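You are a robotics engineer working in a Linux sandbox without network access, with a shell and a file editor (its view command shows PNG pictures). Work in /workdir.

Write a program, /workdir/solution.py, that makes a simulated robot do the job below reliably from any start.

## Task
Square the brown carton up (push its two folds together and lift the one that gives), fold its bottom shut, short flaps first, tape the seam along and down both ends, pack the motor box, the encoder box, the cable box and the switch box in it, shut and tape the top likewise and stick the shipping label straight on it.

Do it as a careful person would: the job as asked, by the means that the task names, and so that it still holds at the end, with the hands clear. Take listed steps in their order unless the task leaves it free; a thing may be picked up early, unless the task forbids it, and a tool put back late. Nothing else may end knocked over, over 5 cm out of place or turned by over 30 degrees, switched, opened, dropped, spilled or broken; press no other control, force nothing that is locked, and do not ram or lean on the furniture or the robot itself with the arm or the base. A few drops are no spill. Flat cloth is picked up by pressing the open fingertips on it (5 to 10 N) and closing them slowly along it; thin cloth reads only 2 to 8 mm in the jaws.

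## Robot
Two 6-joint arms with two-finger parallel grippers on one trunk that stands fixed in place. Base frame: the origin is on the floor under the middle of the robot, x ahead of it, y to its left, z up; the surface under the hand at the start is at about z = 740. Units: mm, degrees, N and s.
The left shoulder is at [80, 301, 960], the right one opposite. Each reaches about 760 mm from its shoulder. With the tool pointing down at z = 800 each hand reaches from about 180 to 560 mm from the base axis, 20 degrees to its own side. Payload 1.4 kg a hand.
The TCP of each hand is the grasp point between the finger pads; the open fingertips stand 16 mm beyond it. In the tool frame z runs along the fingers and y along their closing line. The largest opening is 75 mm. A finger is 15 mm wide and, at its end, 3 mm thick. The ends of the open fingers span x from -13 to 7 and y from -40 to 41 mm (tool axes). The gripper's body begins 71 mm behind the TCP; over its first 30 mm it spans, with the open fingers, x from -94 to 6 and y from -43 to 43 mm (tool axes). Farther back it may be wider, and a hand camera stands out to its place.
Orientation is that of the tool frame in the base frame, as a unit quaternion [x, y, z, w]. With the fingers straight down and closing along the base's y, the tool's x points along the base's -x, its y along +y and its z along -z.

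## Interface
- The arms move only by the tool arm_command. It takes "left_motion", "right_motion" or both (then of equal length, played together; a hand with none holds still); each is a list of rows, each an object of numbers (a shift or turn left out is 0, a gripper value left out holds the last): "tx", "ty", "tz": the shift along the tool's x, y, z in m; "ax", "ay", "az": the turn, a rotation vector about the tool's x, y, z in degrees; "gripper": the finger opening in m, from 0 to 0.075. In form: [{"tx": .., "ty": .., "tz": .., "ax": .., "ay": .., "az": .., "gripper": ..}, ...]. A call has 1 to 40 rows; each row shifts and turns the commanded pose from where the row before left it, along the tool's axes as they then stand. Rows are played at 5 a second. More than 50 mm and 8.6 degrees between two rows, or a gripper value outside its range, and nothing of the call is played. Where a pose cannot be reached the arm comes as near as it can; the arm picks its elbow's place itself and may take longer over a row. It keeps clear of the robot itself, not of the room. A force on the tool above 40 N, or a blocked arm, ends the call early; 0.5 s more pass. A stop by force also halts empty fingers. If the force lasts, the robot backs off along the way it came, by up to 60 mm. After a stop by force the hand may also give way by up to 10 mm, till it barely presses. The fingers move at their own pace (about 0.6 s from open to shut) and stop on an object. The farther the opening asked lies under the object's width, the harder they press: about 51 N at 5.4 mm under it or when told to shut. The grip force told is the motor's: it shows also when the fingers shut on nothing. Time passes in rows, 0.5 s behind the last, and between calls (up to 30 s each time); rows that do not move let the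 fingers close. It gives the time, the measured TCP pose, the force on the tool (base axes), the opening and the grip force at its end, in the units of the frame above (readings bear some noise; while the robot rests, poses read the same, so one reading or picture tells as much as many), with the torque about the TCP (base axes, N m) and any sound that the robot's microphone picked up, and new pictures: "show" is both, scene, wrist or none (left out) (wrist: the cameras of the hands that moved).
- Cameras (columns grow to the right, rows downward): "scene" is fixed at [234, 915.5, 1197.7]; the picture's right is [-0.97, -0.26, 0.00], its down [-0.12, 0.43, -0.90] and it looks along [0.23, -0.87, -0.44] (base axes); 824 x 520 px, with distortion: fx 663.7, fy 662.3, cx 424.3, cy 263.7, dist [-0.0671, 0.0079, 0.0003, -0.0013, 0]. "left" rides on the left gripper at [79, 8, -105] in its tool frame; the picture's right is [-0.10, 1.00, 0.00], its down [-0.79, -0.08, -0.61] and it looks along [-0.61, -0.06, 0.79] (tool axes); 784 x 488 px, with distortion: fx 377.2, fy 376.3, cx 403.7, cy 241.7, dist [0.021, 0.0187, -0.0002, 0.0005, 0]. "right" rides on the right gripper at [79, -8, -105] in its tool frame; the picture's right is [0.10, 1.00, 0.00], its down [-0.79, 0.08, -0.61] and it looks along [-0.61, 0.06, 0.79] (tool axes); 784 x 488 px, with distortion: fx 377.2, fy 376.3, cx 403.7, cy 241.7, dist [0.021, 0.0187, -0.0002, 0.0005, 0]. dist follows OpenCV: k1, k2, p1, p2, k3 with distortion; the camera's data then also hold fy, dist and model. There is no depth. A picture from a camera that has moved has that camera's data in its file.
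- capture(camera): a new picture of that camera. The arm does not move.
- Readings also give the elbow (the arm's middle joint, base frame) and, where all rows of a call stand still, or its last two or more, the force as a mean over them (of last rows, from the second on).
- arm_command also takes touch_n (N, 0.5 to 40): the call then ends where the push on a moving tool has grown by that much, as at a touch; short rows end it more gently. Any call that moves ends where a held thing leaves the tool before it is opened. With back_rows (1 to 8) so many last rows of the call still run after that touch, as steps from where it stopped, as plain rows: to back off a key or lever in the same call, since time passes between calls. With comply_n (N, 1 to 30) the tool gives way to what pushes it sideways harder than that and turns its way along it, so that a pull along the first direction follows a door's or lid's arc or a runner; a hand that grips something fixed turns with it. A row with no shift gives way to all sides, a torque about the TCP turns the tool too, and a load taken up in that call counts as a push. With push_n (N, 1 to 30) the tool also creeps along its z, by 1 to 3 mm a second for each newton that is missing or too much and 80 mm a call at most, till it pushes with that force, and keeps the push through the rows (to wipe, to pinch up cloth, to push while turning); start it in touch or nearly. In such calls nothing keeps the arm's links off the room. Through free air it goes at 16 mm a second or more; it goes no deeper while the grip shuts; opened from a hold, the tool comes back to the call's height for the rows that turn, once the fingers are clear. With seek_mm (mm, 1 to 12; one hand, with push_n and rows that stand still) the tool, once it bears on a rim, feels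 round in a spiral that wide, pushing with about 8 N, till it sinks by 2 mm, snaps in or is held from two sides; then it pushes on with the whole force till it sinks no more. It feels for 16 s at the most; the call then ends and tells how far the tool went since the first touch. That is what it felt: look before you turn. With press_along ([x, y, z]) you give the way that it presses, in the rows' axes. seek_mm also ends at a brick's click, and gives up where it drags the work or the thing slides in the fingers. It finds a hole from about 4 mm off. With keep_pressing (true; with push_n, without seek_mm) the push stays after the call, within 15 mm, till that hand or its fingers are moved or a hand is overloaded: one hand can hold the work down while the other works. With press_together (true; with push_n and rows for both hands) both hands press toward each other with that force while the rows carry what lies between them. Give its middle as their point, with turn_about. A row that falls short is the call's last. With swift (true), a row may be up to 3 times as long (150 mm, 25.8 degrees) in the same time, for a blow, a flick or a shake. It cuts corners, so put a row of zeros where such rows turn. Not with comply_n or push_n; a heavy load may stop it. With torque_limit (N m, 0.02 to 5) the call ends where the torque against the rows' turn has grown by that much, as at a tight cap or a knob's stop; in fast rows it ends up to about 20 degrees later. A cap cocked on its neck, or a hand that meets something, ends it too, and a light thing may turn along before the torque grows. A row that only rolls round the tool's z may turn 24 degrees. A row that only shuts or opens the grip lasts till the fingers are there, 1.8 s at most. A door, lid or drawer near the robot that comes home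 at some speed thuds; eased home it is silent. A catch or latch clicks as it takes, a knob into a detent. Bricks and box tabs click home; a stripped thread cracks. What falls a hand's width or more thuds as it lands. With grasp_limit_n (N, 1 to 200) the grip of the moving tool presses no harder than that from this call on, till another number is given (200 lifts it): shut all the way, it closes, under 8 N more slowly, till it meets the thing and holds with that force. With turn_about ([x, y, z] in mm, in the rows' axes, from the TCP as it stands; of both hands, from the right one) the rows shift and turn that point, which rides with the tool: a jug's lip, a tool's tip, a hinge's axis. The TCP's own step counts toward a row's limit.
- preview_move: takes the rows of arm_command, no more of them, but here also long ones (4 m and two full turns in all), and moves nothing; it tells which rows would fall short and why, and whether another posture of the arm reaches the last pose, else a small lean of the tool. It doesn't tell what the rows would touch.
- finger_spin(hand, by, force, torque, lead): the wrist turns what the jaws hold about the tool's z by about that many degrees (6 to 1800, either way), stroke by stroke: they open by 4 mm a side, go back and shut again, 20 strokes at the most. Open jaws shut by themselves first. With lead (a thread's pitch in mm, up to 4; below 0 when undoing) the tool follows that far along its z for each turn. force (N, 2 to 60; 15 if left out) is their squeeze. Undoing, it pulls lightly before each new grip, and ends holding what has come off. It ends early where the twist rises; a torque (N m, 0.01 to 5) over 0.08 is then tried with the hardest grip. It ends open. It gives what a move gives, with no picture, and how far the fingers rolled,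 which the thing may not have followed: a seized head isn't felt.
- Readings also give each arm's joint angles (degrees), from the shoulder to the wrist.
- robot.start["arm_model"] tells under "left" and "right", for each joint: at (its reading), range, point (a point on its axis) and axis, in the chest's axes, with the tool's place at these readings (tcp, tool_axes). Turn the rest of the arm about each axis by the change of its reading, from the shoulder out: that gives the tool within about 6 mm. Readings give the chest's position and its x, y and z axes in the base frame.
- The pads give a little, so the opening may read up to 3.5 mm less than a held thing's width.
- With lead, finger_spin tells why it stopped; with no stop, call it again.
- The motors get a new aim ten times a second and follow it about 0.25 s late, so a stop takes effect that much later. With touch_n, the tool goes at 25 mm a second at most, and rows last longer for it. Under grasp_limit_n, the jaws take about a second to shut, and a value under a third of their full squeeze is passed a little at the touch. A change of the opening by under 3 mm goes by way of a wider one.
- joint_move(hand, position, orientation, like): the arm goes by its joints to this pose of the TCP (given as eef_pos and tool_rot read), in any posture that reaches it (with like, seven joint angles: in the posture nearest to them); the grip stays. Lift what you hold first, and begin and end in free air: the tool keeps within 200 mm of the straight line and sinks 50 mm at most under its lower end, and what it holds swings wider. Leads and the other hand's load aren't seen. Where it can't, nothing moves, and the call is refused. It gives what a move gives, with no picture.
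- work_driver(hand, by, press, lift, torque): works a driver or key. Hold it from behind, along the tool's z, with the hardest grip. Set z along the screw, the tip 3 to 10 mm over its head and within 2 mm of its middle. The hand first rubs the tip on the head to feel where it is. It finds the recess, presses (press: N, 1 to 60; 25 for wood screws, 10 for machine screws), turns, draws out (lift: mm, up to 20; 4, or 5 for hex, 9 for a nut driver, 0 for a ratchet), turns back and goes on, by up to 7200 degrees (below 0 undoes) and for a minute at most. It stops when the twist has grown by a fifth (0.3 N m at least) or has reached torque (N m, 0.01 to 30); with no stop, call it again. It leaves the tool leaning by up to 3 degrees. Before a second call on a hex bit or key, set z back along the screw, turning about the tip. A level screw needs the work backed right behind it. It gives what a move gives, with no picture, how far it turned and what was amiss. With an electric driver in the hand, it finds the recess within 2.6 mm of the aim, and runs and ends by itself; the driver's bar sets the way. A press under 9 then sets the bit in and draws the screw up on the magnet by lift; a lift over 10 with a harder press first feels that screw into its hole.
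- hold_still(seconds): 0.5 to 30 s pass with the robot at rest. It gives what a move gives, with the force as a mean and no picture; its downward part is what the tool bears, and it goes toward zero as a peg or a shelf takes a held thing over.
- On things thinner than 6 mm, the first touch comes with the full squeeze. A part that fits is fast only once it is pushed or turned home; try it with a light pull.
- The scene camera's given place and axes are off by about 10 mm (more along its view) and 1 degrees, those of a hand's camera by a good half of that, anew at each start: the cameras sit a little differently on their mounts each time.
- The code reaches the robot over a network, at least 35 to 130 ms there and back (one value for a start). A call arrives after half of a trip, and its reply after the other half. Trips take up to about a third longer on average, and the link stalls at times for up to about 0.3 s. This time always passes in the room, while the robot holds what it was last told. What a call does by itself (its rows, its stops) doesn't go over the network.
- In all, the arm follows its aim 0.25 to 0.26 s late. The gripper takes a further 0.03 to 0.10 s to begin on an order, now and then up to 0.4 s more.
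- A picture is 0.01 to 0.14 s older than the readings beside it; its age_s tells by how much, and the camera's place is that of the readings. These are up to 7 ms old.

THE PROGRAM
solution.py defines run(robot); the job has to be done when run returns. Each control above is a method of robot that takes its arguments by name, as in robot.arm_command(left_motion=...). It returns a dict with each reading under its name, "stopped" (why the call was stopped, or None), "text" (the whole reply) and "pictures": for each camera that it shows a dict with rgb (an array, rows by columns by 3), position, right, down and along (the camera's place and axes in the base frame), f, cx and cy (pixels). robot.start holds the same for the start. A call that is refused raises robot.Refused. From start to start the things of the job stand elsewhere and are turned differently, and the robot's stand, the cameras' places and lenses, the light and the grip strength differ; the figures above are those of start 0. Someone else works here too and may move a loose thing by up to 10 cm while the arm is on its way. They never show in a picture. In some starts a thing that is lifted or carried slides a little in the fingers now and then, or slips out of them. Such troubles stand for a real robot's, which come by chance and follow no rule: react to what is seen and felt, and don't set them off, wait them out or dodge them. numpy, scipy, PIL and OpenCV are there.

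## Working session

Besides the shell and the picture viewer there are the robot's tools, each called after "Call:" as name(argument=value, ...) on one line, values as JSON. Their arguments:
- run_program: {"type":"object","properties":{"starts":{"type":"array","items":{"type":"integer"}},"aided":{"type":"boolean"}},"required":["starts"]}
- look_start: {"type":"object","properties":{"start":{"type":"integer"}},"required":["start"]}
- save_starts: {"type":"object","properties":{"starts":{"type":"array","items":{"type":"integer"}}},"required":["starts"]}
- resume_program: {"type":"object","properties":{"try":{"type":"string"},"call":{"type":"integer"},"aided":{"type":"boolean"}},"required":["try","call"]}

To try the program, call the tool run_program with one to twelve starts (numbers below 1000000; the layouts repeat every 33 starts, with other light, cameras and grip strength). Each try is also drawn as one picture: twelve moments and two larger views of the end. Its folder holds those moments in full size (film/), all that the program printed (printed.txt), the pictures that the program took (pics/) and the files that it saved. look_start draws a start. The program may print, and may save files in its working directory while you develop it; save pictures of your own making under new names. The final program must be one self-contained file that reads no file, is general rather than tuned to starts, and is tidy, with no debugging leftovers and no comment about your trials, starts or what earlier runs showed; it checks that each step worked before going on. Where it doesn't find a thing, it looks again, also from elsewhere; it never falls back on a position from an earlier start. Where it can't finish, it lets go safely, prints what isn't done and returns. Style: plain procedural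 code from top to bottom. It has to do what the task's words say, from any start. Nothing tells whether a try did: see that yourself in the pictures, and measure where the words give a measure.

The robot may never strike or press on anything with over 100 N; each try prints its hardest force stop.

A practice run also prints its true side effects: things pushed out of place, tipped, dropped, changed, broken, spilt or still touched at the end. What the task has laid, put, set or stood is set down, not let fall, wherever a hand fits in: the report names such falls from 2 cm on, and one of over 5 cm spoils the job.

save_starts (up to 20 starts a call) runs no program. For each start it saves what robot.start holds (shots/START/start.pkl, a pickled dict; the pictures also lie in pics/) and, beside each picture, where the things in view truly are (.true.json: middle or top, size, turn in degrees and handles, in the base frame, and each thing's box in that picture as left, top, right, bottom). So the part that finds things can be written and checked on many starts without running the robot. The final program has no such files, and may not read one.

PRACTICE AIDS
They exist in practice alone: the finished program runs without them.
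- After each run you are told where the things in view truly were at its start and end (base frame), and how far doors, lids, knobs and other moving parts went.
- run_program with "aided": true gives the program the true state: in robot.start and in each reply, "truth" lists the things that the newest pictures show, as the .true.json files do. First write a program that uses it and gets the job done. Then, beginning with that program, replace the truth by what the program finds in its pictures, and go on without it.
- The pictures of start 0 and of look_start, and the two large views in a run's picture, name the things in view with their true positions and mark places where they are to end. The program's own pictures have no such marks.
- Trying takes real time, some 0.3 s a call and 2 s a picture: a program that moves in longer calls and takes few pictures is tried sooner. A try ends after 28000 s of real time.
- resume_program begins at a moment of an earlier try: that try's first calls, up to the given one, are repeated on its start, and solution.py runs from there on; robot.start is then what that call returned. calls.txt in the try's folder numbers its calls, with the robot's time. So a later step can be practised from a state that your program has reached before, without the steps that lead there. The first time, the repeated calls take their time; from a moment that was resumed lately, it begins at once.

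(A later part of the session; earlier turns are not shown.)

```bash
cd /workdir; cat src/carton.py
```

```text
# ---------------------------------------------------------------- squaring and moving the carton

LONG, WIDE, WALL, FLAP = 240.0, 170.0, 101.0, 85.0  # from fold to fold
SQUARE_YAW, TAPING_YAW = -90.0, -37.0
WALL_MIDDLE = {"lying": 829.0, "inverted": 876.0, "upright": 794.0}
REST = {"left": (vec(290, 330, 1040), leaning(-25, 25)), "right": (vec(290, -330, 1040), leaning(25, 25))}


def axes_of(yaw):
    """Level directions along the carton's length (to the robot's right) and across it (away from the robot)."""
    return heading(yaw), heading(yaw + 90)


def rest(*sides):
    swing(**{side: REST[side] for side in sides or SIDES})


def squeeze_poses(fold, yaw, angle, push, straddle=False):
    """Both hands on the carton's two folds, with the short walls raised to an angle; fold is the left one."""
    u, _ = axes_of(yaw)
    corner = fold + LONG * u + WIDE * (np.cos(np.radians(angle)) * u + np.sin(np.radians(angle)) * Z)
    along = unit(corner - fold)
    rise = np.clip((angle - 15) / 45, 0, 1)
    frame = turn(Z, yaw + 90)
    left = at(fold - (3 + 2 * rise) * u + (7 * rise - 5) * Z, frame @ turn(X, -12 - 24 * rise) @ DOWN)
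    if straddle:
        outer = vec(0, -37.5, 14)
        spot = corner + (6 - 10 * np.clip((90 - angle) / 20, 0, 1)) * u - 15 * Z
        right = pressing("right", at(spot, frame @ turn(X, 20) @ leaning(0, 25), outer), -push * along, outer)
    else:
        spot = corner + 6 * u - (9 + 6 * rise) * Z
        right = pressing("right", at(spot, frame @ turn(X, 5 + 10 * rise) @ DOWN), -push * along)
    return {"left": pressing("left", left, push * along - Z), "right": right}


def opening_push(angle):
    return min(22.0, 4.0 / np.sin(np.radians(angle)))


def crack_open(middle, yaw):
    """Push the two folds of the flat carton together and lift the right one, which gives."""
    u, _ = axes_of(yaw)
    fold = middle - (LONG + WIDE) / 2 * u + 4 * Z
    touch = squeeze_poses(fold, yaw, 1.4, 0)
    apart = {side: shifted(touch[side], -9 * SIGN[side] * u) for side in SIDES}
    swing(grips={"left": 0, "right": 0}, **{side: shifted(apart[side], 110 * Z) for side in SIDES})
    move(**{side: shifted(apart[side], 14 * Z) for side in SIDES})
    move(speed=30, **{side: shifted(apart[side], -3 * Z) for side in SIDES})
    move(speed=50, **squeeze_poses(fold, yaw, 1.4, 6))
    move(speed=70, **both([squeeze_poses(fold, yaw, angle, push) for angle, push in ((7.5, 6), (7.5, 22))]))
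    return fold


def raise_walls(fold, yaw, station):
    """Raise the short walls while sliding the carton to the station, and bend them past square so that they stay."""
    goal = station - LONG / 2 * heading(SQUARE_YAW) + 4 * Z

    def on_the_way(angle):
        return (fold + (goal - fold) * np.clip((angle - 20) / 60, 0, 1),
                yaw + (SQUARE_YAW - yaw) * np.clip((angle - 45) / 45, 0, 1), angle, opening_push(angle))

    move(speed=80, **both([squeeze_poses(*on_the_way(angle)) for angle in (9, 11, 14, 17, 20, *range(25, 91, 5))]))
    dev('arc')
    wait(2)
    back = [squeeze_poses(goal, SQUARE_YAW, angle, push) for angle, push in ((70, 1.5), (50, 0.5), (35, 0), (20, 0))]
    move(speed=150, **both(back))
    dev('back')
    seat = squeeze_poses(goal, SQUARE_YAW, 30, 0, True)
    move(right=[shifted(aim("right"), vec(0, -15, 60)), shifted(seat["right"], vec(0, -15, 80))])
    grip(2, right=75)
    move(speed=100, right=shifted(seat["right"], vec(0, -10, 0)))
    dev('seat')
    move(speed=120, **both([squeeze_poses(goal, SQUARE_YAW, angle, 3, True) for angle in (35, 45, 55, 65, 75, 85, 94)]))
    dev('94')

    def on_top(angle, down, along=0.0):
        u, inner = heading(SQUARE_YAW), vec(0, 39, 14)
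        spot = goal + (LONG - 68) * u + WIDE * (np.cos(np.radians(angle)) * u + np.sin(np.radians(angle)) * Z) + 3 * Z
        R = turn(X, np.interp(angle, (94, 125), (20, 3))) @ leaning(0, 25)
        return pressing("right", at(spot, R, inner), -down * Z - along * u, inner)

    move(speed=60, right=on_top(94, 7, 2))
    move(left=[shifted(aim("left"), vec(0, 30, 50)), shifted(aim("left"), vec(0, 130, 150))])
    dev('top')
    move(speed=100, right=[on_top(100, 7, 1.5), on_top(110, 6.5, 0.5), on_top(120, 5), on_top(128, 5), on_top(135, 5)])
    dev('135')
    wait(3)
    move(speed=100, right=[on_top(125, 2), on_top(112, 1), on_top(100, 0), shifted(on_top(90, 0), 50 * Z)])


def wall_hold(side, point, yaw, spread, pitch, gap=0.0, push=0.0):
    """Open fingertips on a short wall; the fingers are spread from its normal and pitched about it."""
    u, v = axes_of(yaw)
    n, a, b, ends = SIGN[side] * u, np.radians(spread), np.radians(pitch), vec(7, 0, 14)
    R = tool(np.cos(a) * n + np.sin(a) * (np.cos(b) * v - np.sin(b) * Z), n)
    return pressing(side, at(point - (LONG / 2 + 4 + gap) * n, R, ends), push * (n + 0.1 * Z), ends)


def quarter_turn(middle, yaw, station, before, after, below, ahead, grasp):
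    """Take the carton by its short walls and roll it away from the robot by 90 degrees, onto the station.

    below and ahead tell how far it reaches from its walls' middle, grasp where it is held (ahead, up)."""
    def hold(t, lift=0.0, gap=0.0, push=0.0, ease=0.0):
        a, heading_now = np.radians(90 * t), yaw + (SQUARE_YAW - yaw) * t
        point = middle + (station - middle) * t + (below * np.cos(a) + ahead * np.sin(a) + lift) * Z
        point = point + turn(heading(heading_now), -90 * t) @ (grasp[0] * heading(heading_now + 90) + grasp[1] * Z)
        spread = 34 + 14 * t * (after == "upright")
        return {side: wall_hold(side, point, heading_now, spread, 30 + 90 * t - ease, gap, push) for side in SIDES}

    swing(grips={"left": 75, "right": 75}, **hold(0, 60, 55))
    move(**hold(0, 0, 28))
    move(speed=60, **hold(0, push=6))
    dev('held')
    move(speed=120, spin=30, **both([hold(t, 22, push=6) for t in np.linspace(0, 1, 13)]))
    move(speed=40, **hold(1, -3, push=6))
    dev('down')
    move(speed=80, **both([hold(1, 0, 25), hold(1, 25, 55, ease=15), hold(1, 90, 90, ease=45)]))


def slide(middle, yaw, goal, goal_yaw, height, drag=0.7, squeeze=6):
    """Slide the standing carton to another place and heading between two closed fingertips."""
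    def hold(t, gap=0.0, push=0.0):
        u, v = axes_of(yaw + (goal_yaw - yaw) * t)
        poses = {}
        for side, spread, pitch, roll in (("left", 55, 95, 90), ("right", 62, 42, -60)):
            n, a, b = SIGN[side] * u, np.radians(spread), np.radians(pitch)
            R = tool(np.cos(a) * n + np.sin(a) * (np.cos(b) * v - np.sin(b) * Z), n) @ turn(Z, roll)
            spot = middle + (goal - middle) * t + (height - TABLE) * Z - (LONG / 2 + 6 + gap) * n
            poses[side] = pressing(side, at(spot, R), push * n - (t > 0) * (push > 0) * drag * SIGN[side] * np.sign(goal_yaw - yaw) * v)
        return poses

    swing(grips={"left": 0, "right": 0}, **hold(0, 28))
    move(speed=60, **hold(0, push=squeeze))
    move(speed=90, spin=25, **both([hold(t, push=squeeze) for t in np.linspace(0, 1, 9)[1:]]))
    dev('slid')
    move(speed=80, **hold(1, 26))


# ---------------------------------------------------------------- flaps

def on_flap(hinge, inward, angle, radius, gap):
    """A point off the outer face of a flap that is bent in by an angle, and that face's normal."""
    a = np.radians(angle)
    normal = np.sin(a) * Z - np.cos(a) * inward
    return hinge + radius * (np.sin(a) * inward + np.cos(a) * Z) + gap * normal, normal


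def bending(angle):
    """The share of its full resistance that a flap puts up at an angle."""
    return min(1.0, (angle + 2) / 17)


def fold_short_flaps(middle, yaw, top, packed):
    """Bend the short flaps far in and hold them, so that they spring back to about level; boxes stop the right one early."""
    u, _ = axes_of(yaw)

    def hands(angle, push=0.0, radius=58, gap=8):
        poses = {}
        for side in SIDES:
            n, own = SIGN[side] * u, min(angle, 107) if packed and side == "right" else angle
            tilt = np.radians(np.interp(own, (90, 150), (30, 16)))
            spot, normal = on_flap(middle + (top - 6.5 - TABLE) * Z - LONG / 2 * n, n, own, radius, gap)
            poses[side] = pressing(side, at(spot, tool(np.sin(tilt) * n - np.cos(tilt) * Z, -n), (-3, 0, 13)),
                                   -push * normal - 5 * (own < angle and push > 0) * Z)
        return poses

    swing(grips={"left": 0, "right": 0}, **hands(0, radius=85, gap=65))
    move(**hands(0, gap=22))
    move(speed=100, **both([hands(angle, 4.3 * bending(angle)) for angle in (0, *np.linspace(15, 154, 10))]))
    dev('short')
    wait(5)
    move(speed=120, **both([hands(angle) for angle in (134, 112, 90, 70)] + [hands(45, radius=75, gap=35)]))
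    move(**{side: shifted(aim(side), vec(0, 90 * SIGN[side], 30)) for side in SIDES})


def far_flap_pose(middle, yaw, top, angle, push=0.0, along=-45, radius=66, gap=3, width=44):
    """The left hand astride the far flap: the pad of its outer finger bends it, the other lands on the near flap."""
    u, v = axes_of(yaw)
    spot, normal = on_flap(middle + (top - 2.5 - TABLE) * Z + along * u + 86.5 * v, -v, angle, radius, gap)
    return pressing("left", at(spot - width / 2 * v, leaning(yaw, 40)), -push * normal)


def fold_long_flaps(middle, yaw, top, packed):
    """Shut the near flap, then the far one; the left hand stays to hold both.

    While the near one is pushed, the left hand braces the empty carton at its far flap. On the packed carton it
    presses the right short flap, which would stand in the way, down on the boxes."""
    u, v = axes_of(yaw)

    def near(angle, push=0.0, radius=62, gap=5, pull=0.0, tilt=50 if packed else 40):
        spot, normal = on_flap(middle + (top - 2.5 - TABLE) * Z + 12 * u - 86.5 * v, v, angle, radius, gap)
        return pressing("right", at(spot, leaning(yaw + 101, tilt, 40)), pull * v - push * normal)

    def near_held(push=17.0, pull=0.0):
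        return near(90, push, gap=2, pull=pull, tilt=39)

    def far(angle, push=0.0, **how):
        return far_flap_pose(middle, yaw, top, angle, push, **how)

    def brace(push=0.0, radius=45, gap=3):
        return far(0, push, along=10, radius=radius, gap=gap, width=60)

    def hold_down(angle, push=0.0, gap=5):
        spot, _ = on_flap(middle + (top - 6.5 - TABLE) * Z + LONG / 2 * u + 36 * v, -u, angle, 62, gap)
        return pressing("left", at(spot, leaning(yaw, 29), (-3, 0, 13)), -push * Z)

    angles = (0, 8, 16, 24, 32, 40, 50, 60, 70, 80, 90)
    pushes = [near(a, 7.5 * bending(a)) for a in angles[:-2]] + [near(80, 9, gap=3), near(90, 11, gap=2)]
    if packed:
        swing(grips={"left": 0, "right": 0}, left=shifted(hold_down(60), 85 * Z), right=near(0, radius=100, gap=50))
        move(speed=130, left=hold_down(60, gap=20), right=near(0, gap=20))
        move(speed=70, left=[hold_down(70, 2), hold_down(90, 4), hold_down(106, 17)])
        move(speed=60, right=pushes)
        move(speed=130, left=[hold_down(95), shifted(hold_down(90), 110 * Z)])
        move(left=far(0, radius=125, gap=14), grips={"left": 44})
        move(speed=110, left=far(0, radius=61, gap=12), right=near_held())
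    else:
        swing(grips={"left": 60, "right": 0}, left=brace(radius=135, gap=22), right=near(0, radius=100, gap=50))
        move(left=brace(gap=22), right=near(0, gap=20))
        move(speed=60, left=[brace(max(7 * bending(a) * np.cos(np.radians(a + 12)), 0.7)) for a in angles], right=pushes)
        move(speed=110, left=[far(0, along=10, gap=10), far(0, gap=10)], right=near_held(), grips={"left": 44})
    dev('near90')
    angles = (0, 8, 16, 26, 38, 50, 65, 80)
    move(speed=70, left=[far(a, 8.5 * bending(a)) for a in angles],
         right=[near_held(pull=7 * bending(a) * np.cos(np.radians(a))) for a in angles])
    dev('far80')
    move(speed=60, left=far(90, 18, gap=2))
    off = near_held(0)
    move(speed=150, right=[off, shifted(off, 40 * Z - 20 * v), shifted(off, 70 * Z - 150 * v)])
```

```bash
cd /workdir; cat src/tape.py; cat src/boxes.py
```

```text
# ---------------------------------------------------------------- tape gun
# The gun's own frame has its origin in the middle of the handle, x toward the roller and z up as it lies.

GUN_GRASP = vec(45, 0, -9)
TOOL_IN_GUN = turn(Y, -12) @ np.diag([1.0, -1.0, -1.0])
ROLLER = TOOL_IN_GUN.T @ (vec(235, -33.5, 0) - GUN_GRASP)
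GUN_WEIGHT = (4.2 * Z, TOOL_IN_GUN.T @ (vec(110, 5, -3) - GUN_GRASP))
GUN_BALLS = [(*TOOL_IN_GUN.T @ (vec(x, y, z) - GUN_GRASP), r) for x, y, z, r in
             [(x, 0, 0, 18) for x in (-45, -15, 75, 195)] + [(230, -28, z, 18) for z in (-14, 14)]
             + [(133 + x, 25.5 + y, 0, 32) for x in (-20, 20) for y in (-20, 20)]]


def shift_gun(handle, yaw, goal, goal_yaw):
    """Move and turn the gun as it lies on the table."""
    def over(place, angle, height):
        return place + 10 * heading(angle) + height * Z, tool(-Z, -heading(angle))

    swing(right=over(handle, yaw, 130), grips={"right": 66})
    move(speed=130, right=[over(handle, yaw, 45), over(handle, yaw, 26)])
    grip(right=0)
    state["load"]["right"] = (4.2 * Z, vec(-100, 0, 0))
    move(speed=110, spin=33, right=[over(handle, yaw, 34), over(goal, goal_yaw, 34), over(goal, goal_yaw, 28)])
    state["load"]["right"] = None
    move(right=over(goal, goal_yaw, 26))
    grip(right=66)
    move(right=over(goal, goal_yaw, 130))


def lying_gun_pose(handle, yaw, lift=0.0):
    frame = turn(Z, yaw)
    return handle + (29 + lift) * Z + frame @ GUN_GRASP, frame @ TOOL_IN_GUN


def take_gun(handle, yaw):
    swing(right=lying_gun_pose(handle, yaw, 110), grips={"right": 60})
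    move(speed=120, right=[lying_gun_pose(handle, yaw, 20), lying_gun_pose(handle, yaw, -2)])
    grip(right=0)
    state["load"]["right"], state["carried"]["right"] = GUN_WEIGHT, GUN_BALLS
    move(speed=120, right=lying_gun_pose(handle, yaw, 170))


def lay_gun_down(handle, yaw):
    swing(right=lying_gun_pose(handle, yaw, 170))
    move(speed=120, right=lying_gun_pose(handle, yaw, 16))
    move(speed=40, right=lying_gun_pose(handle, yaw, -1))
    state["load"]["right"], state["carried"]["right"] = None, []
    move(right=lying_gun_pose(handle, yaw, -2))
    grip(right=60)
    move(right=lying_gun_pose(handle, yaw, 110))


def roller_pose(middle, yaw, top, along, height, lean, forward=0.0, down=0.0):
    """The gun upright over the seam, its roller so far along it from the middle and above the top, pushing."""
    t, a = -heading(yaw), np.radians(lean)
    x, y = -np.cos(a) * Z - np.sin(a) * t, np.sin(a) * Z - np.cos(a) * t
    R = np.column_stack([x, y, cross(x, y)]) @ TOOL_IN_GUN
    return pressing("right", at(middle + along * t + (top + height - TABLE) * Z, R, ROLLER), forward * t - down * Z, ROLLER)


def lay_tape(middle, yaw, top):
    """Roll one strip up the right wall, along the seam and down the left wall, while the left hand holds the flaps."""
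    u, v = axes_of(yaw)

    def roll(*points, speed=50):
        move(speed=speed, right=[roller_pose(middle, yaw, top, *point) for point in points])
        spot = tip("right", ROLLER)
        dev_roll(points[-1], middle, yaw, top)
        return (middle - spot) @ u, spot[2] - top

    def steady(push=0.0, lift=0.0, aside=0.0):
        spot = middle + (top + 2 + lift - TABLE) * Z - 30 * u + (28 + aside) * v
        return pressing("left", at(spot, leaning(-90, 55, -42)), -push * (Z + 0.2 * u))

    swing(right=roller_pose(middle, yaw, top, -185, 40, 0))
    _, height = roll((-170, -62, 0), speed=130)
    wall, _ = roll((-136, -124 - height, 0, 7), speed=60)
    _, height = roll((wall, -30, 0, 7, -0.5))
    roll((wall, -37 - height, 0, 7, -0.5))
    dev('tape_up')
    along, _ = roll((wall - 6, -5, 0), (wall - 6, 22, 2), (wall + 11, 24, 4), speed=80)
    roll((2 * (wall + 9) - along, 12, 4, 0, 8))
    dev('tape_over')
    roll((-10, 12, 10, 0, 8), speed=60)
    dev('tape_half')
    off = far_flap_pose(middle, yaw, top, 90, gap=2)
    move(speed=100, left=[off, shifted(off, 20 * Z - 20 * u)])
    move(left=steady(lift=30, aside=75), grips={"left": 0})
    along, _ = roll((40, 12, 25, 0, 8), (95, 12, 38, 0, 8), speed=70)
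    move(left=steady(lift=18))
    move(speed=60, left=steady(20))
    roll((95 + wall + 245 - along, 12, 42, 0, 8))
    dev('tape_edge')
    _, height = roll((wall + 247, 14, 44), (wall + 259, 22, 46), (wall + 280, 18, 48), (wall + 280, -14, 50), speed=80)
    roll((wall + 270, -30 - height, 50, -7))
    dev('tape_wall')
    roll((wall + 270, -64, 46, -7))
    dev('tape_end')
    roll((wall + 272, -58, 46), (165, -54, 40), (195, -42, 32), (230, -22, 22), speed=100)
    dev('tape_cut')
    move(left=[steady(), steady(lift=40, aside=40)])


# ---------------------------------------------------------------- boxes

BOX_SIZE = {"motor box": (100, 55, 40), "encoder box": (75, 50, 35), "cable box": (85, 52, 28), "switch box": (70, 45, 30)}
# A grasp is the tilt of the fingers and how far the box's middle lies beyond the TCP.
# The boxes go into two stacks at the right end, which leaves the left short flap room to be bent far in.
PACKING_GRASPS = [(28, -10), (20, 14)]
STACKED_ON = {"motor box": None, "cable box": None, "switch box": "motor box", "encoder box": "cable box"}
STACK_ALONG, STACK_ACROSS = 46, {"motor box": -34, "cable box": 35}
OTHER_GRASPS = [(tilt, 0) for tilt in (0, 15, 28)] + [(tilt, 16) for tilt in (28, 38, 46)]
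FLOOR = TABLE + 6
HANDY = vec(400, 330, TABLE)


def note_box(name, middle, yaw):
    length, width, height = BOX_SIZE[name]
    state["room"][name] = (middle, yaw, length / 2, width / 2, TABLE + height)


def box_pose(name, middle, azimuth, grasp, lift=0.0):
    tilt, beyond = grasp
    return middle - beyond * heading(azimuth) + (max(23, BOX_SIZE[name][2] - 14) + lift) * Z, leaning(azimuth, tilt)


def box_balls(name, middle, yaw):
    length, width, height = BOX_SIZE[name]
    return np.array([middle + a * (length / 2 - 14) * heading(yaw) + b * (width / 2 - 14) * heading(yaw + 90) + height / 2 * Z
                     for a in (-1, 0, 1) for b in (-1, 1)])


def box_gap(name, middle, yaw):
    """How far a box at this place would be from the other things."""
    return room_gaps(box_balls(name, middle, yaw)[None], 17, (name, "table")).min()


def can_grasp(name, middle, azimuth, grasp):
    return fits("left", [box_pose(name, middle, azimuth, grasp, lift) for lift in (0, 50)], BOX_SIZE[name][1] + 16, (name,))


def grasp_azimuth(name, middle, yaw, grasp):
    """The way along the box in which the fingers can lean for this grasp, or None."""
    ways = [azimuth for azimuth in (yaw, yaw + 180) if can_grasp(name, middle, azimuth, grasp)]
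    return max(ways, key=lambda azimuth: margin("left", *box_pose(name, middle, azimuth, grasp)), default=None)


def packing_grasp(name, middle, yaw):
    for grasp in PACKING_GRASPS:
        azimuth = grasp_azimuth(name, middle, yaw, grasp)
        if azimuth is not None:
            return azimuth, grasp
    return None


def pick_box(name, azimuth, grasp):
    middle, width = state["room"][name][0], BOX_SIZE[name][1]
    swing(left=box_pose(name, middle, azimuth, grasp, 50), grips={"left": min(75, width + 24)})
    move(speed=90, left=box_pose(name, middle, azimuth, grasp))
    grip(left=width - 8)
    dev('grasped')
    p, R = aim("left")
    state["carried"]["left"] = [(*R.T @ (ball - p), 18) for ball in box_balls(name, middle, azimuth)]
    del state["room"][name]
    move(speed=120, left=box_pose(name, middle, azimuth, grasp, 50))


def let_go_of_box(name):
    grip(left=BOX_SIZE[name][1] + 11)
    state["carried"]["left"] = []


def carry_box(name, azimuth, grasp, goal, goal_azimuth):
    pick_box(name, azimuth, grasp)
    swing(left=box_pose(name, goal, goal_azimuth, grasp, 50))
    move(speed=90, left=box_pose(name, goal, goal_azimuth, grasp, -2))
    let_go_of_box(name)
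    note_box(name, goal, goal_azimuth)
    move(speed=120, left=box_pose(name, goal, goal_azimuth, grasp, 50))


def drag_pose(name, middle, roll, lift=0.0):
    """The closed fingertips on a box's top, tilted no more than the distance calls for."""
    out = middle - SHOULDER["left"]
    tilt = np.interp(np.hypot(*out[:2]), (430, 600, 730), (10, 42, 66))
    R = leaning(bearing(out), tilt, roll)
    return at(middle + (BOX_SIZE[name][2] + lift) * Z, R, (5 if R[2, 0] < 0 else -11, 0, 15))


def drag_box(name, goal, roll):
    middle, yaw = state["room"][name][:2]
    way = unit(goal - middle)

    def on_top(t, lift=0.0, push=0.0, pull=0.0):
        return pressing("left", drag_pose(name, middle + t * (goal - middle) - 11 * way, roll, lift), pull * way - push * Z)

    swing(left=on_top(0, 35), grips={"left": 0})
    move(speed=60, left=[on_top(0, -6), on_top(0, 0, 7)])
    dev('pressed')
    move(speed=80, left=[on_top(t, 0, 7, 3.5) for t in np.linspace(0.1, 1, 6)])
    dev('dragged')
    move(speed=120, left=[on_top(1), on_top(1, 35)])
    note_box(name, goal, yaw)


def pack_box(name, grasp, middle, yaw):
    """Lower the held box onto its stack; the hand passes the flaps' edges in the middle of the opening."""
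    (u, v), under = axes_of(yaw), STACKED_ON[name]
    across, floor = STACK_ACROSS[under or name], FLOOR + (BOX_SIZE[under][2] if under else 0)
    slot = box_pose(name, middle + STACK_ALONG * u + across * v, yaw, grasp, floor - TABLE - 2)

    def in_opening(height, tilt, aside=0.0):
        return middle + (4.5 + 1.68 * tilt) * u + aside * v + (height - TABLE) * Z, leaning(yaw, tilt)

    way_in = [shifted(in_opening(985, grasp[0] + 6), -16 * u), in_opening(910, grasp[0]),
              in_opening(865, grasp[0], 0.6 * across), shifted(slot, 30 * Z), slot]
    swing(left=way_in[0])
    dev('above')
    move(speed=110, left=way_in[1:-1])
    move(speed=60, left=slot)
    dev('in')
    let_go_of_box(name)
    move(speed=140, left=way_in[-2::-1])


def bring_nearer(name, allowed):
    """Carry a box to an allowed spot from where it can be packed, or else drag it on; False if neither is possible."""
    middle, yaw = state["room"][name][:2]
    spots = [vec(x, y, TABLE) for x in range(250, 600, 25) for y in range(200, 540, 25)]
    spots = sorted(filter(allowed, spots), key=lambda spot: np.linalg.norm(spot - HANDY))
    for grasp in OTHER_GRASPS:
        azimuth = grasp_azimuth(name, middle, yaw, grasp)
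        for spot in spots if azimuth is not None else ():
            for way in (0, -30, 30, -60, 60, -90, 90):
                if (box_gap(name, spot, way) > 28 and can_grasp(name, spot, way, grasp)
                        and packing_grasp(name, spot, way)):
                    carry_box(name, azimuth, grasp, spot, way)
                    return True
    goals = [middle + length * heading(way) for way in range(0, 360, 15) for length in range(40, 241, 25)]
    goals = [goal for goal in goals if np.linalg.norm(goal - HANDY) < np.linalg.norm(middle - HANDY) - 25]
    least = min(box_gap(name, middle, yaw) - 1, 10)
    for goal in sorted(goals, key=lambda goal: np.linalg.norm(goal - HANDY) + 0.5 * np.linalg.norm(goal - middle)):
        way = [middle + t * (goal - middle) for t in np.linspace(0, 1, 9)]
        if box_gap(name, goal, yaw) > 20 and all(box_gap(name, place, yaw) > least for place in way):
            for roll in (0, 50, -50, 90, -90):
                if fits("left", [drag_pose(name, place, roll) for place in way], 0, (name,), 6):
                    drag_box(name, goal, roll)
                    return True
    return False
```

```bash
cd /workdir; cat src/dev.py src/dev2.py; cat exp/p19.py; cat tools/build.sh tools/last.sh; cat /tmp/d10.py; cat /tmp/d7.py
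```

```text
# ---------------------------------------------------------------- DEV ONLY
import json, pickle, time
np.set_printoptions(precision=1, suppress=True, linewidth=200)
_log = open('log.txt', 'a', buffering=1)
_n = [0]
def log(*a):
    print(*a, file=_log)
class Spy:
    def __init__(s, r):
        s.r = r; s.start = r.start; s.Refused = r.Refused; s.n = 0; s.truth = r.start.get('truth'); s.t0=time.time(); s.quiet=False
    def __getattr__(s, name):
        def f(**k):
            r = getattr(s.r, name)(**k); s.n += 1
            if 'truth' in r: s.truth = r['truth']
            if 'time' in r:
                keep = {a: b for a, b in state.items() if a not in ('robot', 'reading')}
                why = r.get('stopped') or 'out of reach' in r['text']
                with open('states.pkl', 'ab') as fh:
                    pickle.dump((s.n, r['time'], r['left_eef_pos'], r['right_eef_pos'], keep, [x for x in SIDES if why and x + '_motion' in k]), fh)
                o = {a: b for a, b in k.items() if 'motion' not in a}
                t = f"#{s.n} t={r['time']} rt={time.time()-s.t0:.0f} {o if o else ''}"
                for side in SIDES:
                    if side + '_motion' in k or name != 'arm_command':
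                        state['reading'] = r; p = measured(side)[0]; e = p - state['aim'][side][0]
                        t += f" {side[0].upper()}{p} e{e} F{np.array(r[side+'_wrist_force'])} w{r[side+'_gripper_width']}"
                extra = [l for l in r['text'].split('\n') if not l.startswith(('left_', 'right_', 'time', 'chest', 'left joints', 'right joints'))]
                if not s.quiet or why: log(t, ' ; '.join(extra).replace('the force on the tool changed by as much as was asked; the commanded pose now lies on the row\'s line, as far along as the tool got','touch'))
            return r
        return f
def snap(*cams, tag=''):
    out = []
    for c in cams:
        pic = picture(c); _n[0] += 1
        name = f's{_n[0]:02d}_{tag}_{c}'
        cv2.imwrite(name + '.png', pic['rgb'][..., ::-1])
        d = {k: v for k, v in pic.items() if k != 'rgb'}
        pickle.dump({'cam': d, 'truth': state['robot'].truth, 'reading': {k: v for k, v in state['reading'].items() if k not in ('pictures', 'text', 'truth')}}, open(name + '.pkl', 'wb'))
        log('snap', name, 'call', state['robot'].n); out.append(pic)
    return out
def truth(name=None):
    T = {t['name']: t for t in state['robot'].truth}
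    return T if name is None else T.get(name)
def logtruth(key='carton'):
    o = []
    for n, t in sorted(truth().items()):
        if key in n and 'inside' not in n:
            n = n.replace('brown carton ', '')
            o.append(f"{''.join(w[:2] for w in n.split() if w != 'flap')}={t['now']:.1f}" if 'now' in t else f"{n}@{t.get('centre', t.get('top'))} yaw{t['yaw']} tilt{t.get('tilt')}")
    log('   TRUE', ' '.join(o))
def side_tilt(deg): return turn(X, deg) @ DOWN

OFF = {4: {'left': vec(0.2,0.1,0.3,-1.2,-0.6,2.5), 'right': vec(-1.0,0.6,0.2,-2.2,2.9,-2.1)}, 8: {'left': vec(0.9,-0.5,0.9,0.6,0.2,-0.2), 'right': vec(-0.5,-1.4,1.5,0.2,-0.6,-2.2)}}
def dev_begin(robot, start=4):
    begin(Spy(robot))
    for side in SIDES:
        state['offset'][side] = OFF[start][side]; resync(side)
def dev_resume(robot):
    """restore the state of the try that is being resumed"""
    import glob
    begin(Spy(robot)); r = robot.start
    for f in sorted(glob.glob('/workdir/runs/*/states.pkl'), reverse=True):
        C = []
        with open(f, 'rb') as fh:
            while True:
                try: n, t, lp, rp, keep, lost = pickle.load(fh)
                except EOFError: break
                e = np.abs(np.r_[lp, rp] - np.r_[r['left_eef_pos'], r['right_eef_pos']]).max()
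                if abs(t - r["time"]) < 6 and e < 5.0: C.append((abs(t - r['time']) + e, t, keep, lost))
        if C:
            _, t, keep, lost = min(C, key=lambda c: c[0])
            state.update(keep)
            calls = [l.split() for l in open(f.replace('states.pkl', 'calls.txt'))]
            state['robot'].n = n = min((abs(float(c[1]) - t), int(c[0])) for c in calls if c[3] != 'capture')[1]
            for side in lost: resync(side)
            log('resumed', f, n); return True
    log('NO STATE FOUND', r['time'], r['left_eef_pos'], r['right_eef_pos'])
    for side in SIDES:
        state['offset'][side] = OFF[4][side]; resync(side)
def look_pose(side, target, dist, az, el, roll=0):
    d = np.cos(np.radians(el))*heading(az) - np.sin(np.radians(el))*Z
    R = tool(d, -Z*np.cos(np.radians(el)) - heading(az)*np.sin(np.radians(el)))
    R = turn(d, roll) @ R @ turn(Y, 22)
    cam = target - dist*d
    return cam - R @ vec(79, 8*SIGN[side], -105), R
def tilted(az, tilt, roll=0):
    """tool leaning from straight down toward azimuth az"""
    return turn(Z, az) @ turn(Y, -tilt) @ DOWN @ turn(Z, roll)

_play = play
def play(paths, grips=None, **options):
    for side, path in paths.items():
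        m = [margin(side, *pose) for pose in path]
        if min(m) < 3:
            k = int(np.argmin(m)); log('   LOW MARGIN', side, round(min(m), 1), path[k][0], joints_for(side, *path[k]))
    return _play(paths, grips, **options)
def carton_log(keys=('wall',)):
    o = []
    for n, t in sorted(truth().items()):
        if n == 'brown carton': o.append(f"c{t.get('centre')} yaw{t['yaw']} tilt{t.get('tilt')}")
        elif 'now' in t and any(k in n for k in keys) and 'back wall' not in n: o.append(f"{''.join(w[:2] for w in n.split()[2:] if w != 'flap')}={t['now']:.1f}")
    log('   TRUE', ' '.join(o))

def gun_log():
    for n,t in truth().items():
        if 'tape' in n: log('   TRUE',{k:v for k,v in t.items() if k not in('box','size')})

SHOW=None
def dev(tag, cams=('scene',)):
    if SHOW is None or tag in SHOW:
        snap(*cams, tag=tag); carton_log(('left wall','flap') if FLAPS else ('left wall',))
FLAPS=False
def look_pose(side, target, distance, azimuth, elevation, roll=0.0, off=28):
    d = np.cos(np.radians(elevation)) * heading(azimuth) - np.sin(np.radians(elevation)) * Z
    R = turn(d, roll) @ tool(d, -Z) @ turn(Y, off)
    return at(target - distance * d, R, (79, 8 * SIGN[side], -105))
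def look_both(target):
    el=np.interp(target[2],(800,870),(44,35))
    swing(grips={'left':75,'right':75},**{s:look_pose(s,target,455,-66*SIGN[s],el,25*SIGN[s]) for s in SIDES})
LOOK={'lying':830,'inverted':870,'upright':820}
def true_place(stage, guess=None, tag='loc'):
    """middle of the walls on the table, and yaw"""
    if guess is not None: look_both(guess+(LOOK[stage]-TABLE)*Z)
    snap('left','right','scene',tag=tag); carton_log(('left wall','flap'))
    t=truth('brown carton'); yaw=wrap(t['yaw']+65,180)-65; u,v=axes_of(yaw); c=vec(*t['centre'][:2],TABLE)
    if stage=='lying':
        w=truth('brown carton left wall') or truth('brown carton right wall') or {'now':90}
        return note(c+85*np.cos(np.radians(w['now']))*u,yaw,stage)
    return note(c+(87 if stage=='inverted' else -87)*v,yaw,stage)
def true_gun():
    g=truth('red tape gun'); return vec(*g['handles'][0][:2],TABLE), g['yaw']
def roller_log(m,yaw,top):
    u,v=axes_of(yaw); c=vec(m[0],m[1],top); r=tip('right',ROLLER)-c; R=measured('right')[1]@TOOL_IN_GUN.T; F=force('right'); tr=''
    gg=truth('red tape gun')
    if gg:
        h=vec(*gg['handles'][0]); dd=vec(*gg['centre'])-h; ff=np.arctan2(dd@u,-dd[2])-np.arctan2(18,94)
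        a=-np.cos(ff)*Z+np.sin(ff)*u; b=np.sin(ff)*Z+np.cos(ff)*u; q=h+235*a-33.5*b-c; tr=f'true lean {np.degrees(ff):.0f} s {-q@u:.0f} z {q[2]:.0f}'
    log(f'   ROLLER s {-r@u:.0f} v {r@v:.0f} z {r[2]:.0f} lean {np.degrees(np.arctan2(R[:,0]@u,-R[2,0])):.0f}',tr,'F',np.round([-F@u,F@v,F[2]],1))

def note(m,yaw,stage,shut=False):
    if stage!='lying' and not shut:
        k='bottom' if stage=='inverted' else 'top'; w=truth(f'brown carton front {k} flap') or truth(f'brown carton back {k} flap'); shut=bool(w and w['now']>80)
    state['room']['carton']=(m,yaw,124,136 if stage=='lying' else 89,{'lying':918,'inverted':1012-82*shut,'upright':930-82*shut}[stage])
    return m,yaw
_fp=free_path
def free_path(ends,widths,moving):
    t=time.process_time(); j=_fp(ends,widths,moving); g=gaps_along(j,widths,moving); t=time.process_time()-t
    N=['arms']+[s[0]+':'+n for s in moving for n in {**FIXTURES,**state['room']}]; w=lambda r: f'{r.min():.0f} {N[r.argmin()]}'
    if t>0.5 or g.min()<15: log(f'   PLAN {sys._getframe(2).f_code.co_name} {t:.1f}s gap {w(g.min(0))} ends {w(g[0])}, {w(g[-1])}')
    return j
import sys
def note_gun(handle,yaw):
    f=turn(Z,yaw)
    state['room']['gun']=(handle+f@vec(133,25,0),yaw,54,54,TABLE+58)
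    state['room']['handle']=(handle+f@vec(85,-8,0),yaw,160,30,TABLE+50)
def true_boxes():
    for n in BOX_SIZE:
        t=truth(n)
        if t:
            log('   TRUE',n,t['centre'],t['yaw'],t['tilt'])
            if t['centre'][2]<TABLE+BOX_SIZE[n][2]/2+3: note_box(n,vec(*t['centre'][:2],TABLE),t['yaw'])
def dev_roll(point,m,yaw,top):
    u,v=axes_of(yaw); r=tip('right',ROLLER)-m
    log('      ROLL',np.array(point),f's {-r@u:.0f} z {r[2]+TABLE-top:.0f} v {r@v:.0f}')
def view_pose(side,target,distance,azimuth,elevation):
    C=[(abs(d-distance)/5+abs(a)/3+abs(e-elevation)+abs(r)/5,d,azimuth+a,e,r) for d in (distance-100,distance-50,distance,distance+50) for a in range(-60,61,15) for e in range(30,86,8) for r in (0,25,-25)]
    for _,d,a,e,r in sorted(C):
        p=look_pose(side,target,d,a,e,r)
        if margin(side,*p)>8 and fits(side,[p],75,gap=25): log('   VIEW',d,a,e,r); return p
def dev_load(robot,run,call):
    begin(Spy(robot))
    with open(f'/workdir/runs/{run}/states.pkl','rb') as fh:
        while True:
            try: n,t,lp,rp,keep,lost=pickle.load(fh)
            except EOFError: break
            if n<=call: best=keep
    state.update(best); state['robot'].n=call
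    for side in SIDES: resync(side)
def run(robot):
    global SHOW,FLAPS
    dev_resume(robot); FLAPS=True; SHOW=('short','near90','far80','tape_up','tape_half','tape_wall','tape_end','tape_cut','done')
    m,yaw=vec(423.6,4.4,740),-44; note(m,yaw,'upright')
    fold_long_flaps(m,yaw,848,True); dev('short'); m,yaw=true_place('upright'); log(m,yaw)
    h,gy=true_gun(); log(h,gy); state['room'].pop('gun'); state['room'].pop('handle')
    state['robot'].quiet=True
    take_gun(h,gy); state['robot'].quiet=False
    lay_tape(m,yaw,848); state['robot'].quiet=True
    rest('left'); lay_gun_down(h,gy); note_gun(h,gy)
    true_place('upright',m); gun_log()
#!/bin/bash
cd /workdir; cat src/motion.py src/carton.py src/tape.py src/boxes.py src/dev.py src/dev2.py "$@" > solution.py; python3 -m py_compile solution.py
#!/bin/bash
# show log of last run and montage of its snaps: last.sh cols width [glob]
cd /workdir; rm -f /tmp/a.png; R=${RUN:-$(ls -d runs/* | tail -1)}; echo $R; cut -c1-${CUT:-260} $R/log.txt | grep -v '^snap' | tail -${TAIL:-60}; cat $R/printed.txt | tail -8; python3 tools/montage.py /tmp/a.png ${1:-3} ${2:-600} $R/${3:-s*}.png
exec(open('/workdir/tools/dry.py').read())
f=fake(); state['carried']['right']=GUN_BALLS
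P=g['pressing']
def pair(L,R,wl=0):
    bl,rl=body('left',joints_for('left',*L)[None],np.array([wl])); br,rr=body('right',joints_for('right',*R)[None],np.array([22.]))
    D=np.linalg.norm(bl[0][:,None]-br[0][None],axis=2)-rl[:,None]-rr[None]; i,j=np.unravel_index(D.argmin(),D.shape); return round(D.min()),(i-len(rl),j-len(rr)),bl[0][i].round(),br[0][j].round()
for m,yaw,top in ((vec(428.5,2.5,740),-45,848),(vec(405,-44,740),-36,930),(vec(405,-44,740),-36,848),(vec(420,-30,740),-42,848),(vec(425,-20,740),-50,848)):
    u,v=axes_of(yaw); print(m,yaw,top)
    spot=m+(top+2-TABLE)*Z-30*u+28*v; L=at(spot,leaning(-90,55,-42)); Lc=P('left',L,-20*(Z+0.2*u))
    for pt in ((113,8,42),(142,17,50),(149,-14,50),(136,-64,46),(165,-54,40),(230,-22,22)):
        R=roller_pose(m,yaw,top,*pt); print('   ',pt,pair(L,R),pair(Lc,R)[:2])
exec(open('/workdir/tools/dry.py').read())
f=fake(); state['carried']['right']=GUN_BALLS
for ts,yaw in (((415,-20),-42),((420,-10),-42),((415,-20),-46)):
  ts=vec(*ts,TABLE); print(ts,yaw)
  wall=-136
  for pt in [(-185,40,0),(-170,-62,0),(-136,-62,0,7),(95,12,38,0,8),(wall + 247, 14, 44), (wall + 259, 22, 46), (wall + 280, 18, 48), (wall + 280, -14, 50),(wall + 270, -20, 50, -7),(wall + 270, -64, 46, -7),(wall + 272, -58, 46), (165, -54, 40), (195, -42, 32), (230, -22, 22)]:
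    p=roller_pose(ts,yaw,848,*pt[:3]); q=joints_for('right',*p)[None]; b,r=body('right',q,np.array([22.]))
    d=b[0]; over=np.stack([abs(d[:,0])-156,abs(d[:,1])-430,d[:,2]-892]); gp=np.linalg.norm(np.maximum(over,0),axis=0)+np.minimum(over.max(0),0)-r
    k=gp.argmin(); print('  ',pt,round(gp[k]),k,d[k].round(),r[k],round(margin('right',*p)))
```

```bash
cd /workdir; ls exp tools runs | head -150
```

```text
exp:
cut.py
e1.py
e10.py
e11.py
e12.py
e13.py
e14.py
e15.py
e16.py
e17.py
e18.py
e19.py
e2.py
e20.py
e21.py
e22.py
e23.py
e24.py
e25.py
e26.py
e27.py
e28.py
e29.py
e3.py
e30.py
e31.py
e32.py
e33.py
e34.py
e4.py
e5.py
e6.py
e7.py
e8.py
e9.py
gun.py
p1.py
p10.py
p11.py
p12.py
p13.py
p14.py
p15.py
p16.py
p17.py
p18.py
p19.py
p2.py
p3.py
p4.py
p5.py
p6.py
p7.py
p8.py
p9.py

runs:
003_start0
004_start0
005_start4
005_start8
006_start4
007_start4
008_start4
009_start4
010_start4
011_start4
012_start4
013_start4
014_start4
015_start4
016_start4
017_start4
018_start4
019_start4
020_start4
021_start4
022_start4
023_start4
024_start4
025_start4
026_start4
027_start4
028_start4
029_start4
030_start4
031_start4
032_start4
033_start4
034_start4
035_start4
036_start4
037_start4
038_start4
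039_start4
040_start4
041_start4
042_start4
043_start4
044_start4
045_start4
046_start4
047_start4
048_start17
049_start4
050_start4
051_start4
052_start4
053_start4
054_start4
055_start4
056_start4
057_start4
058_start4
059_start4
060_start4
061_start4
062_start4
063_start4
064_start4
065_start4
066_start4
067_start4
068_start4
069_start4
070_start4
071_start4
072_start4
073_start4
074_start4
075_start4
076_start4
077_start4
078_start4

tools:
body.py
build.sh
calib.py
calib2.py
camfit.py
crop.py
dry.py
iks2.py
iksearch.py
kin.py
last.sh
montage.py
ortho.py
```

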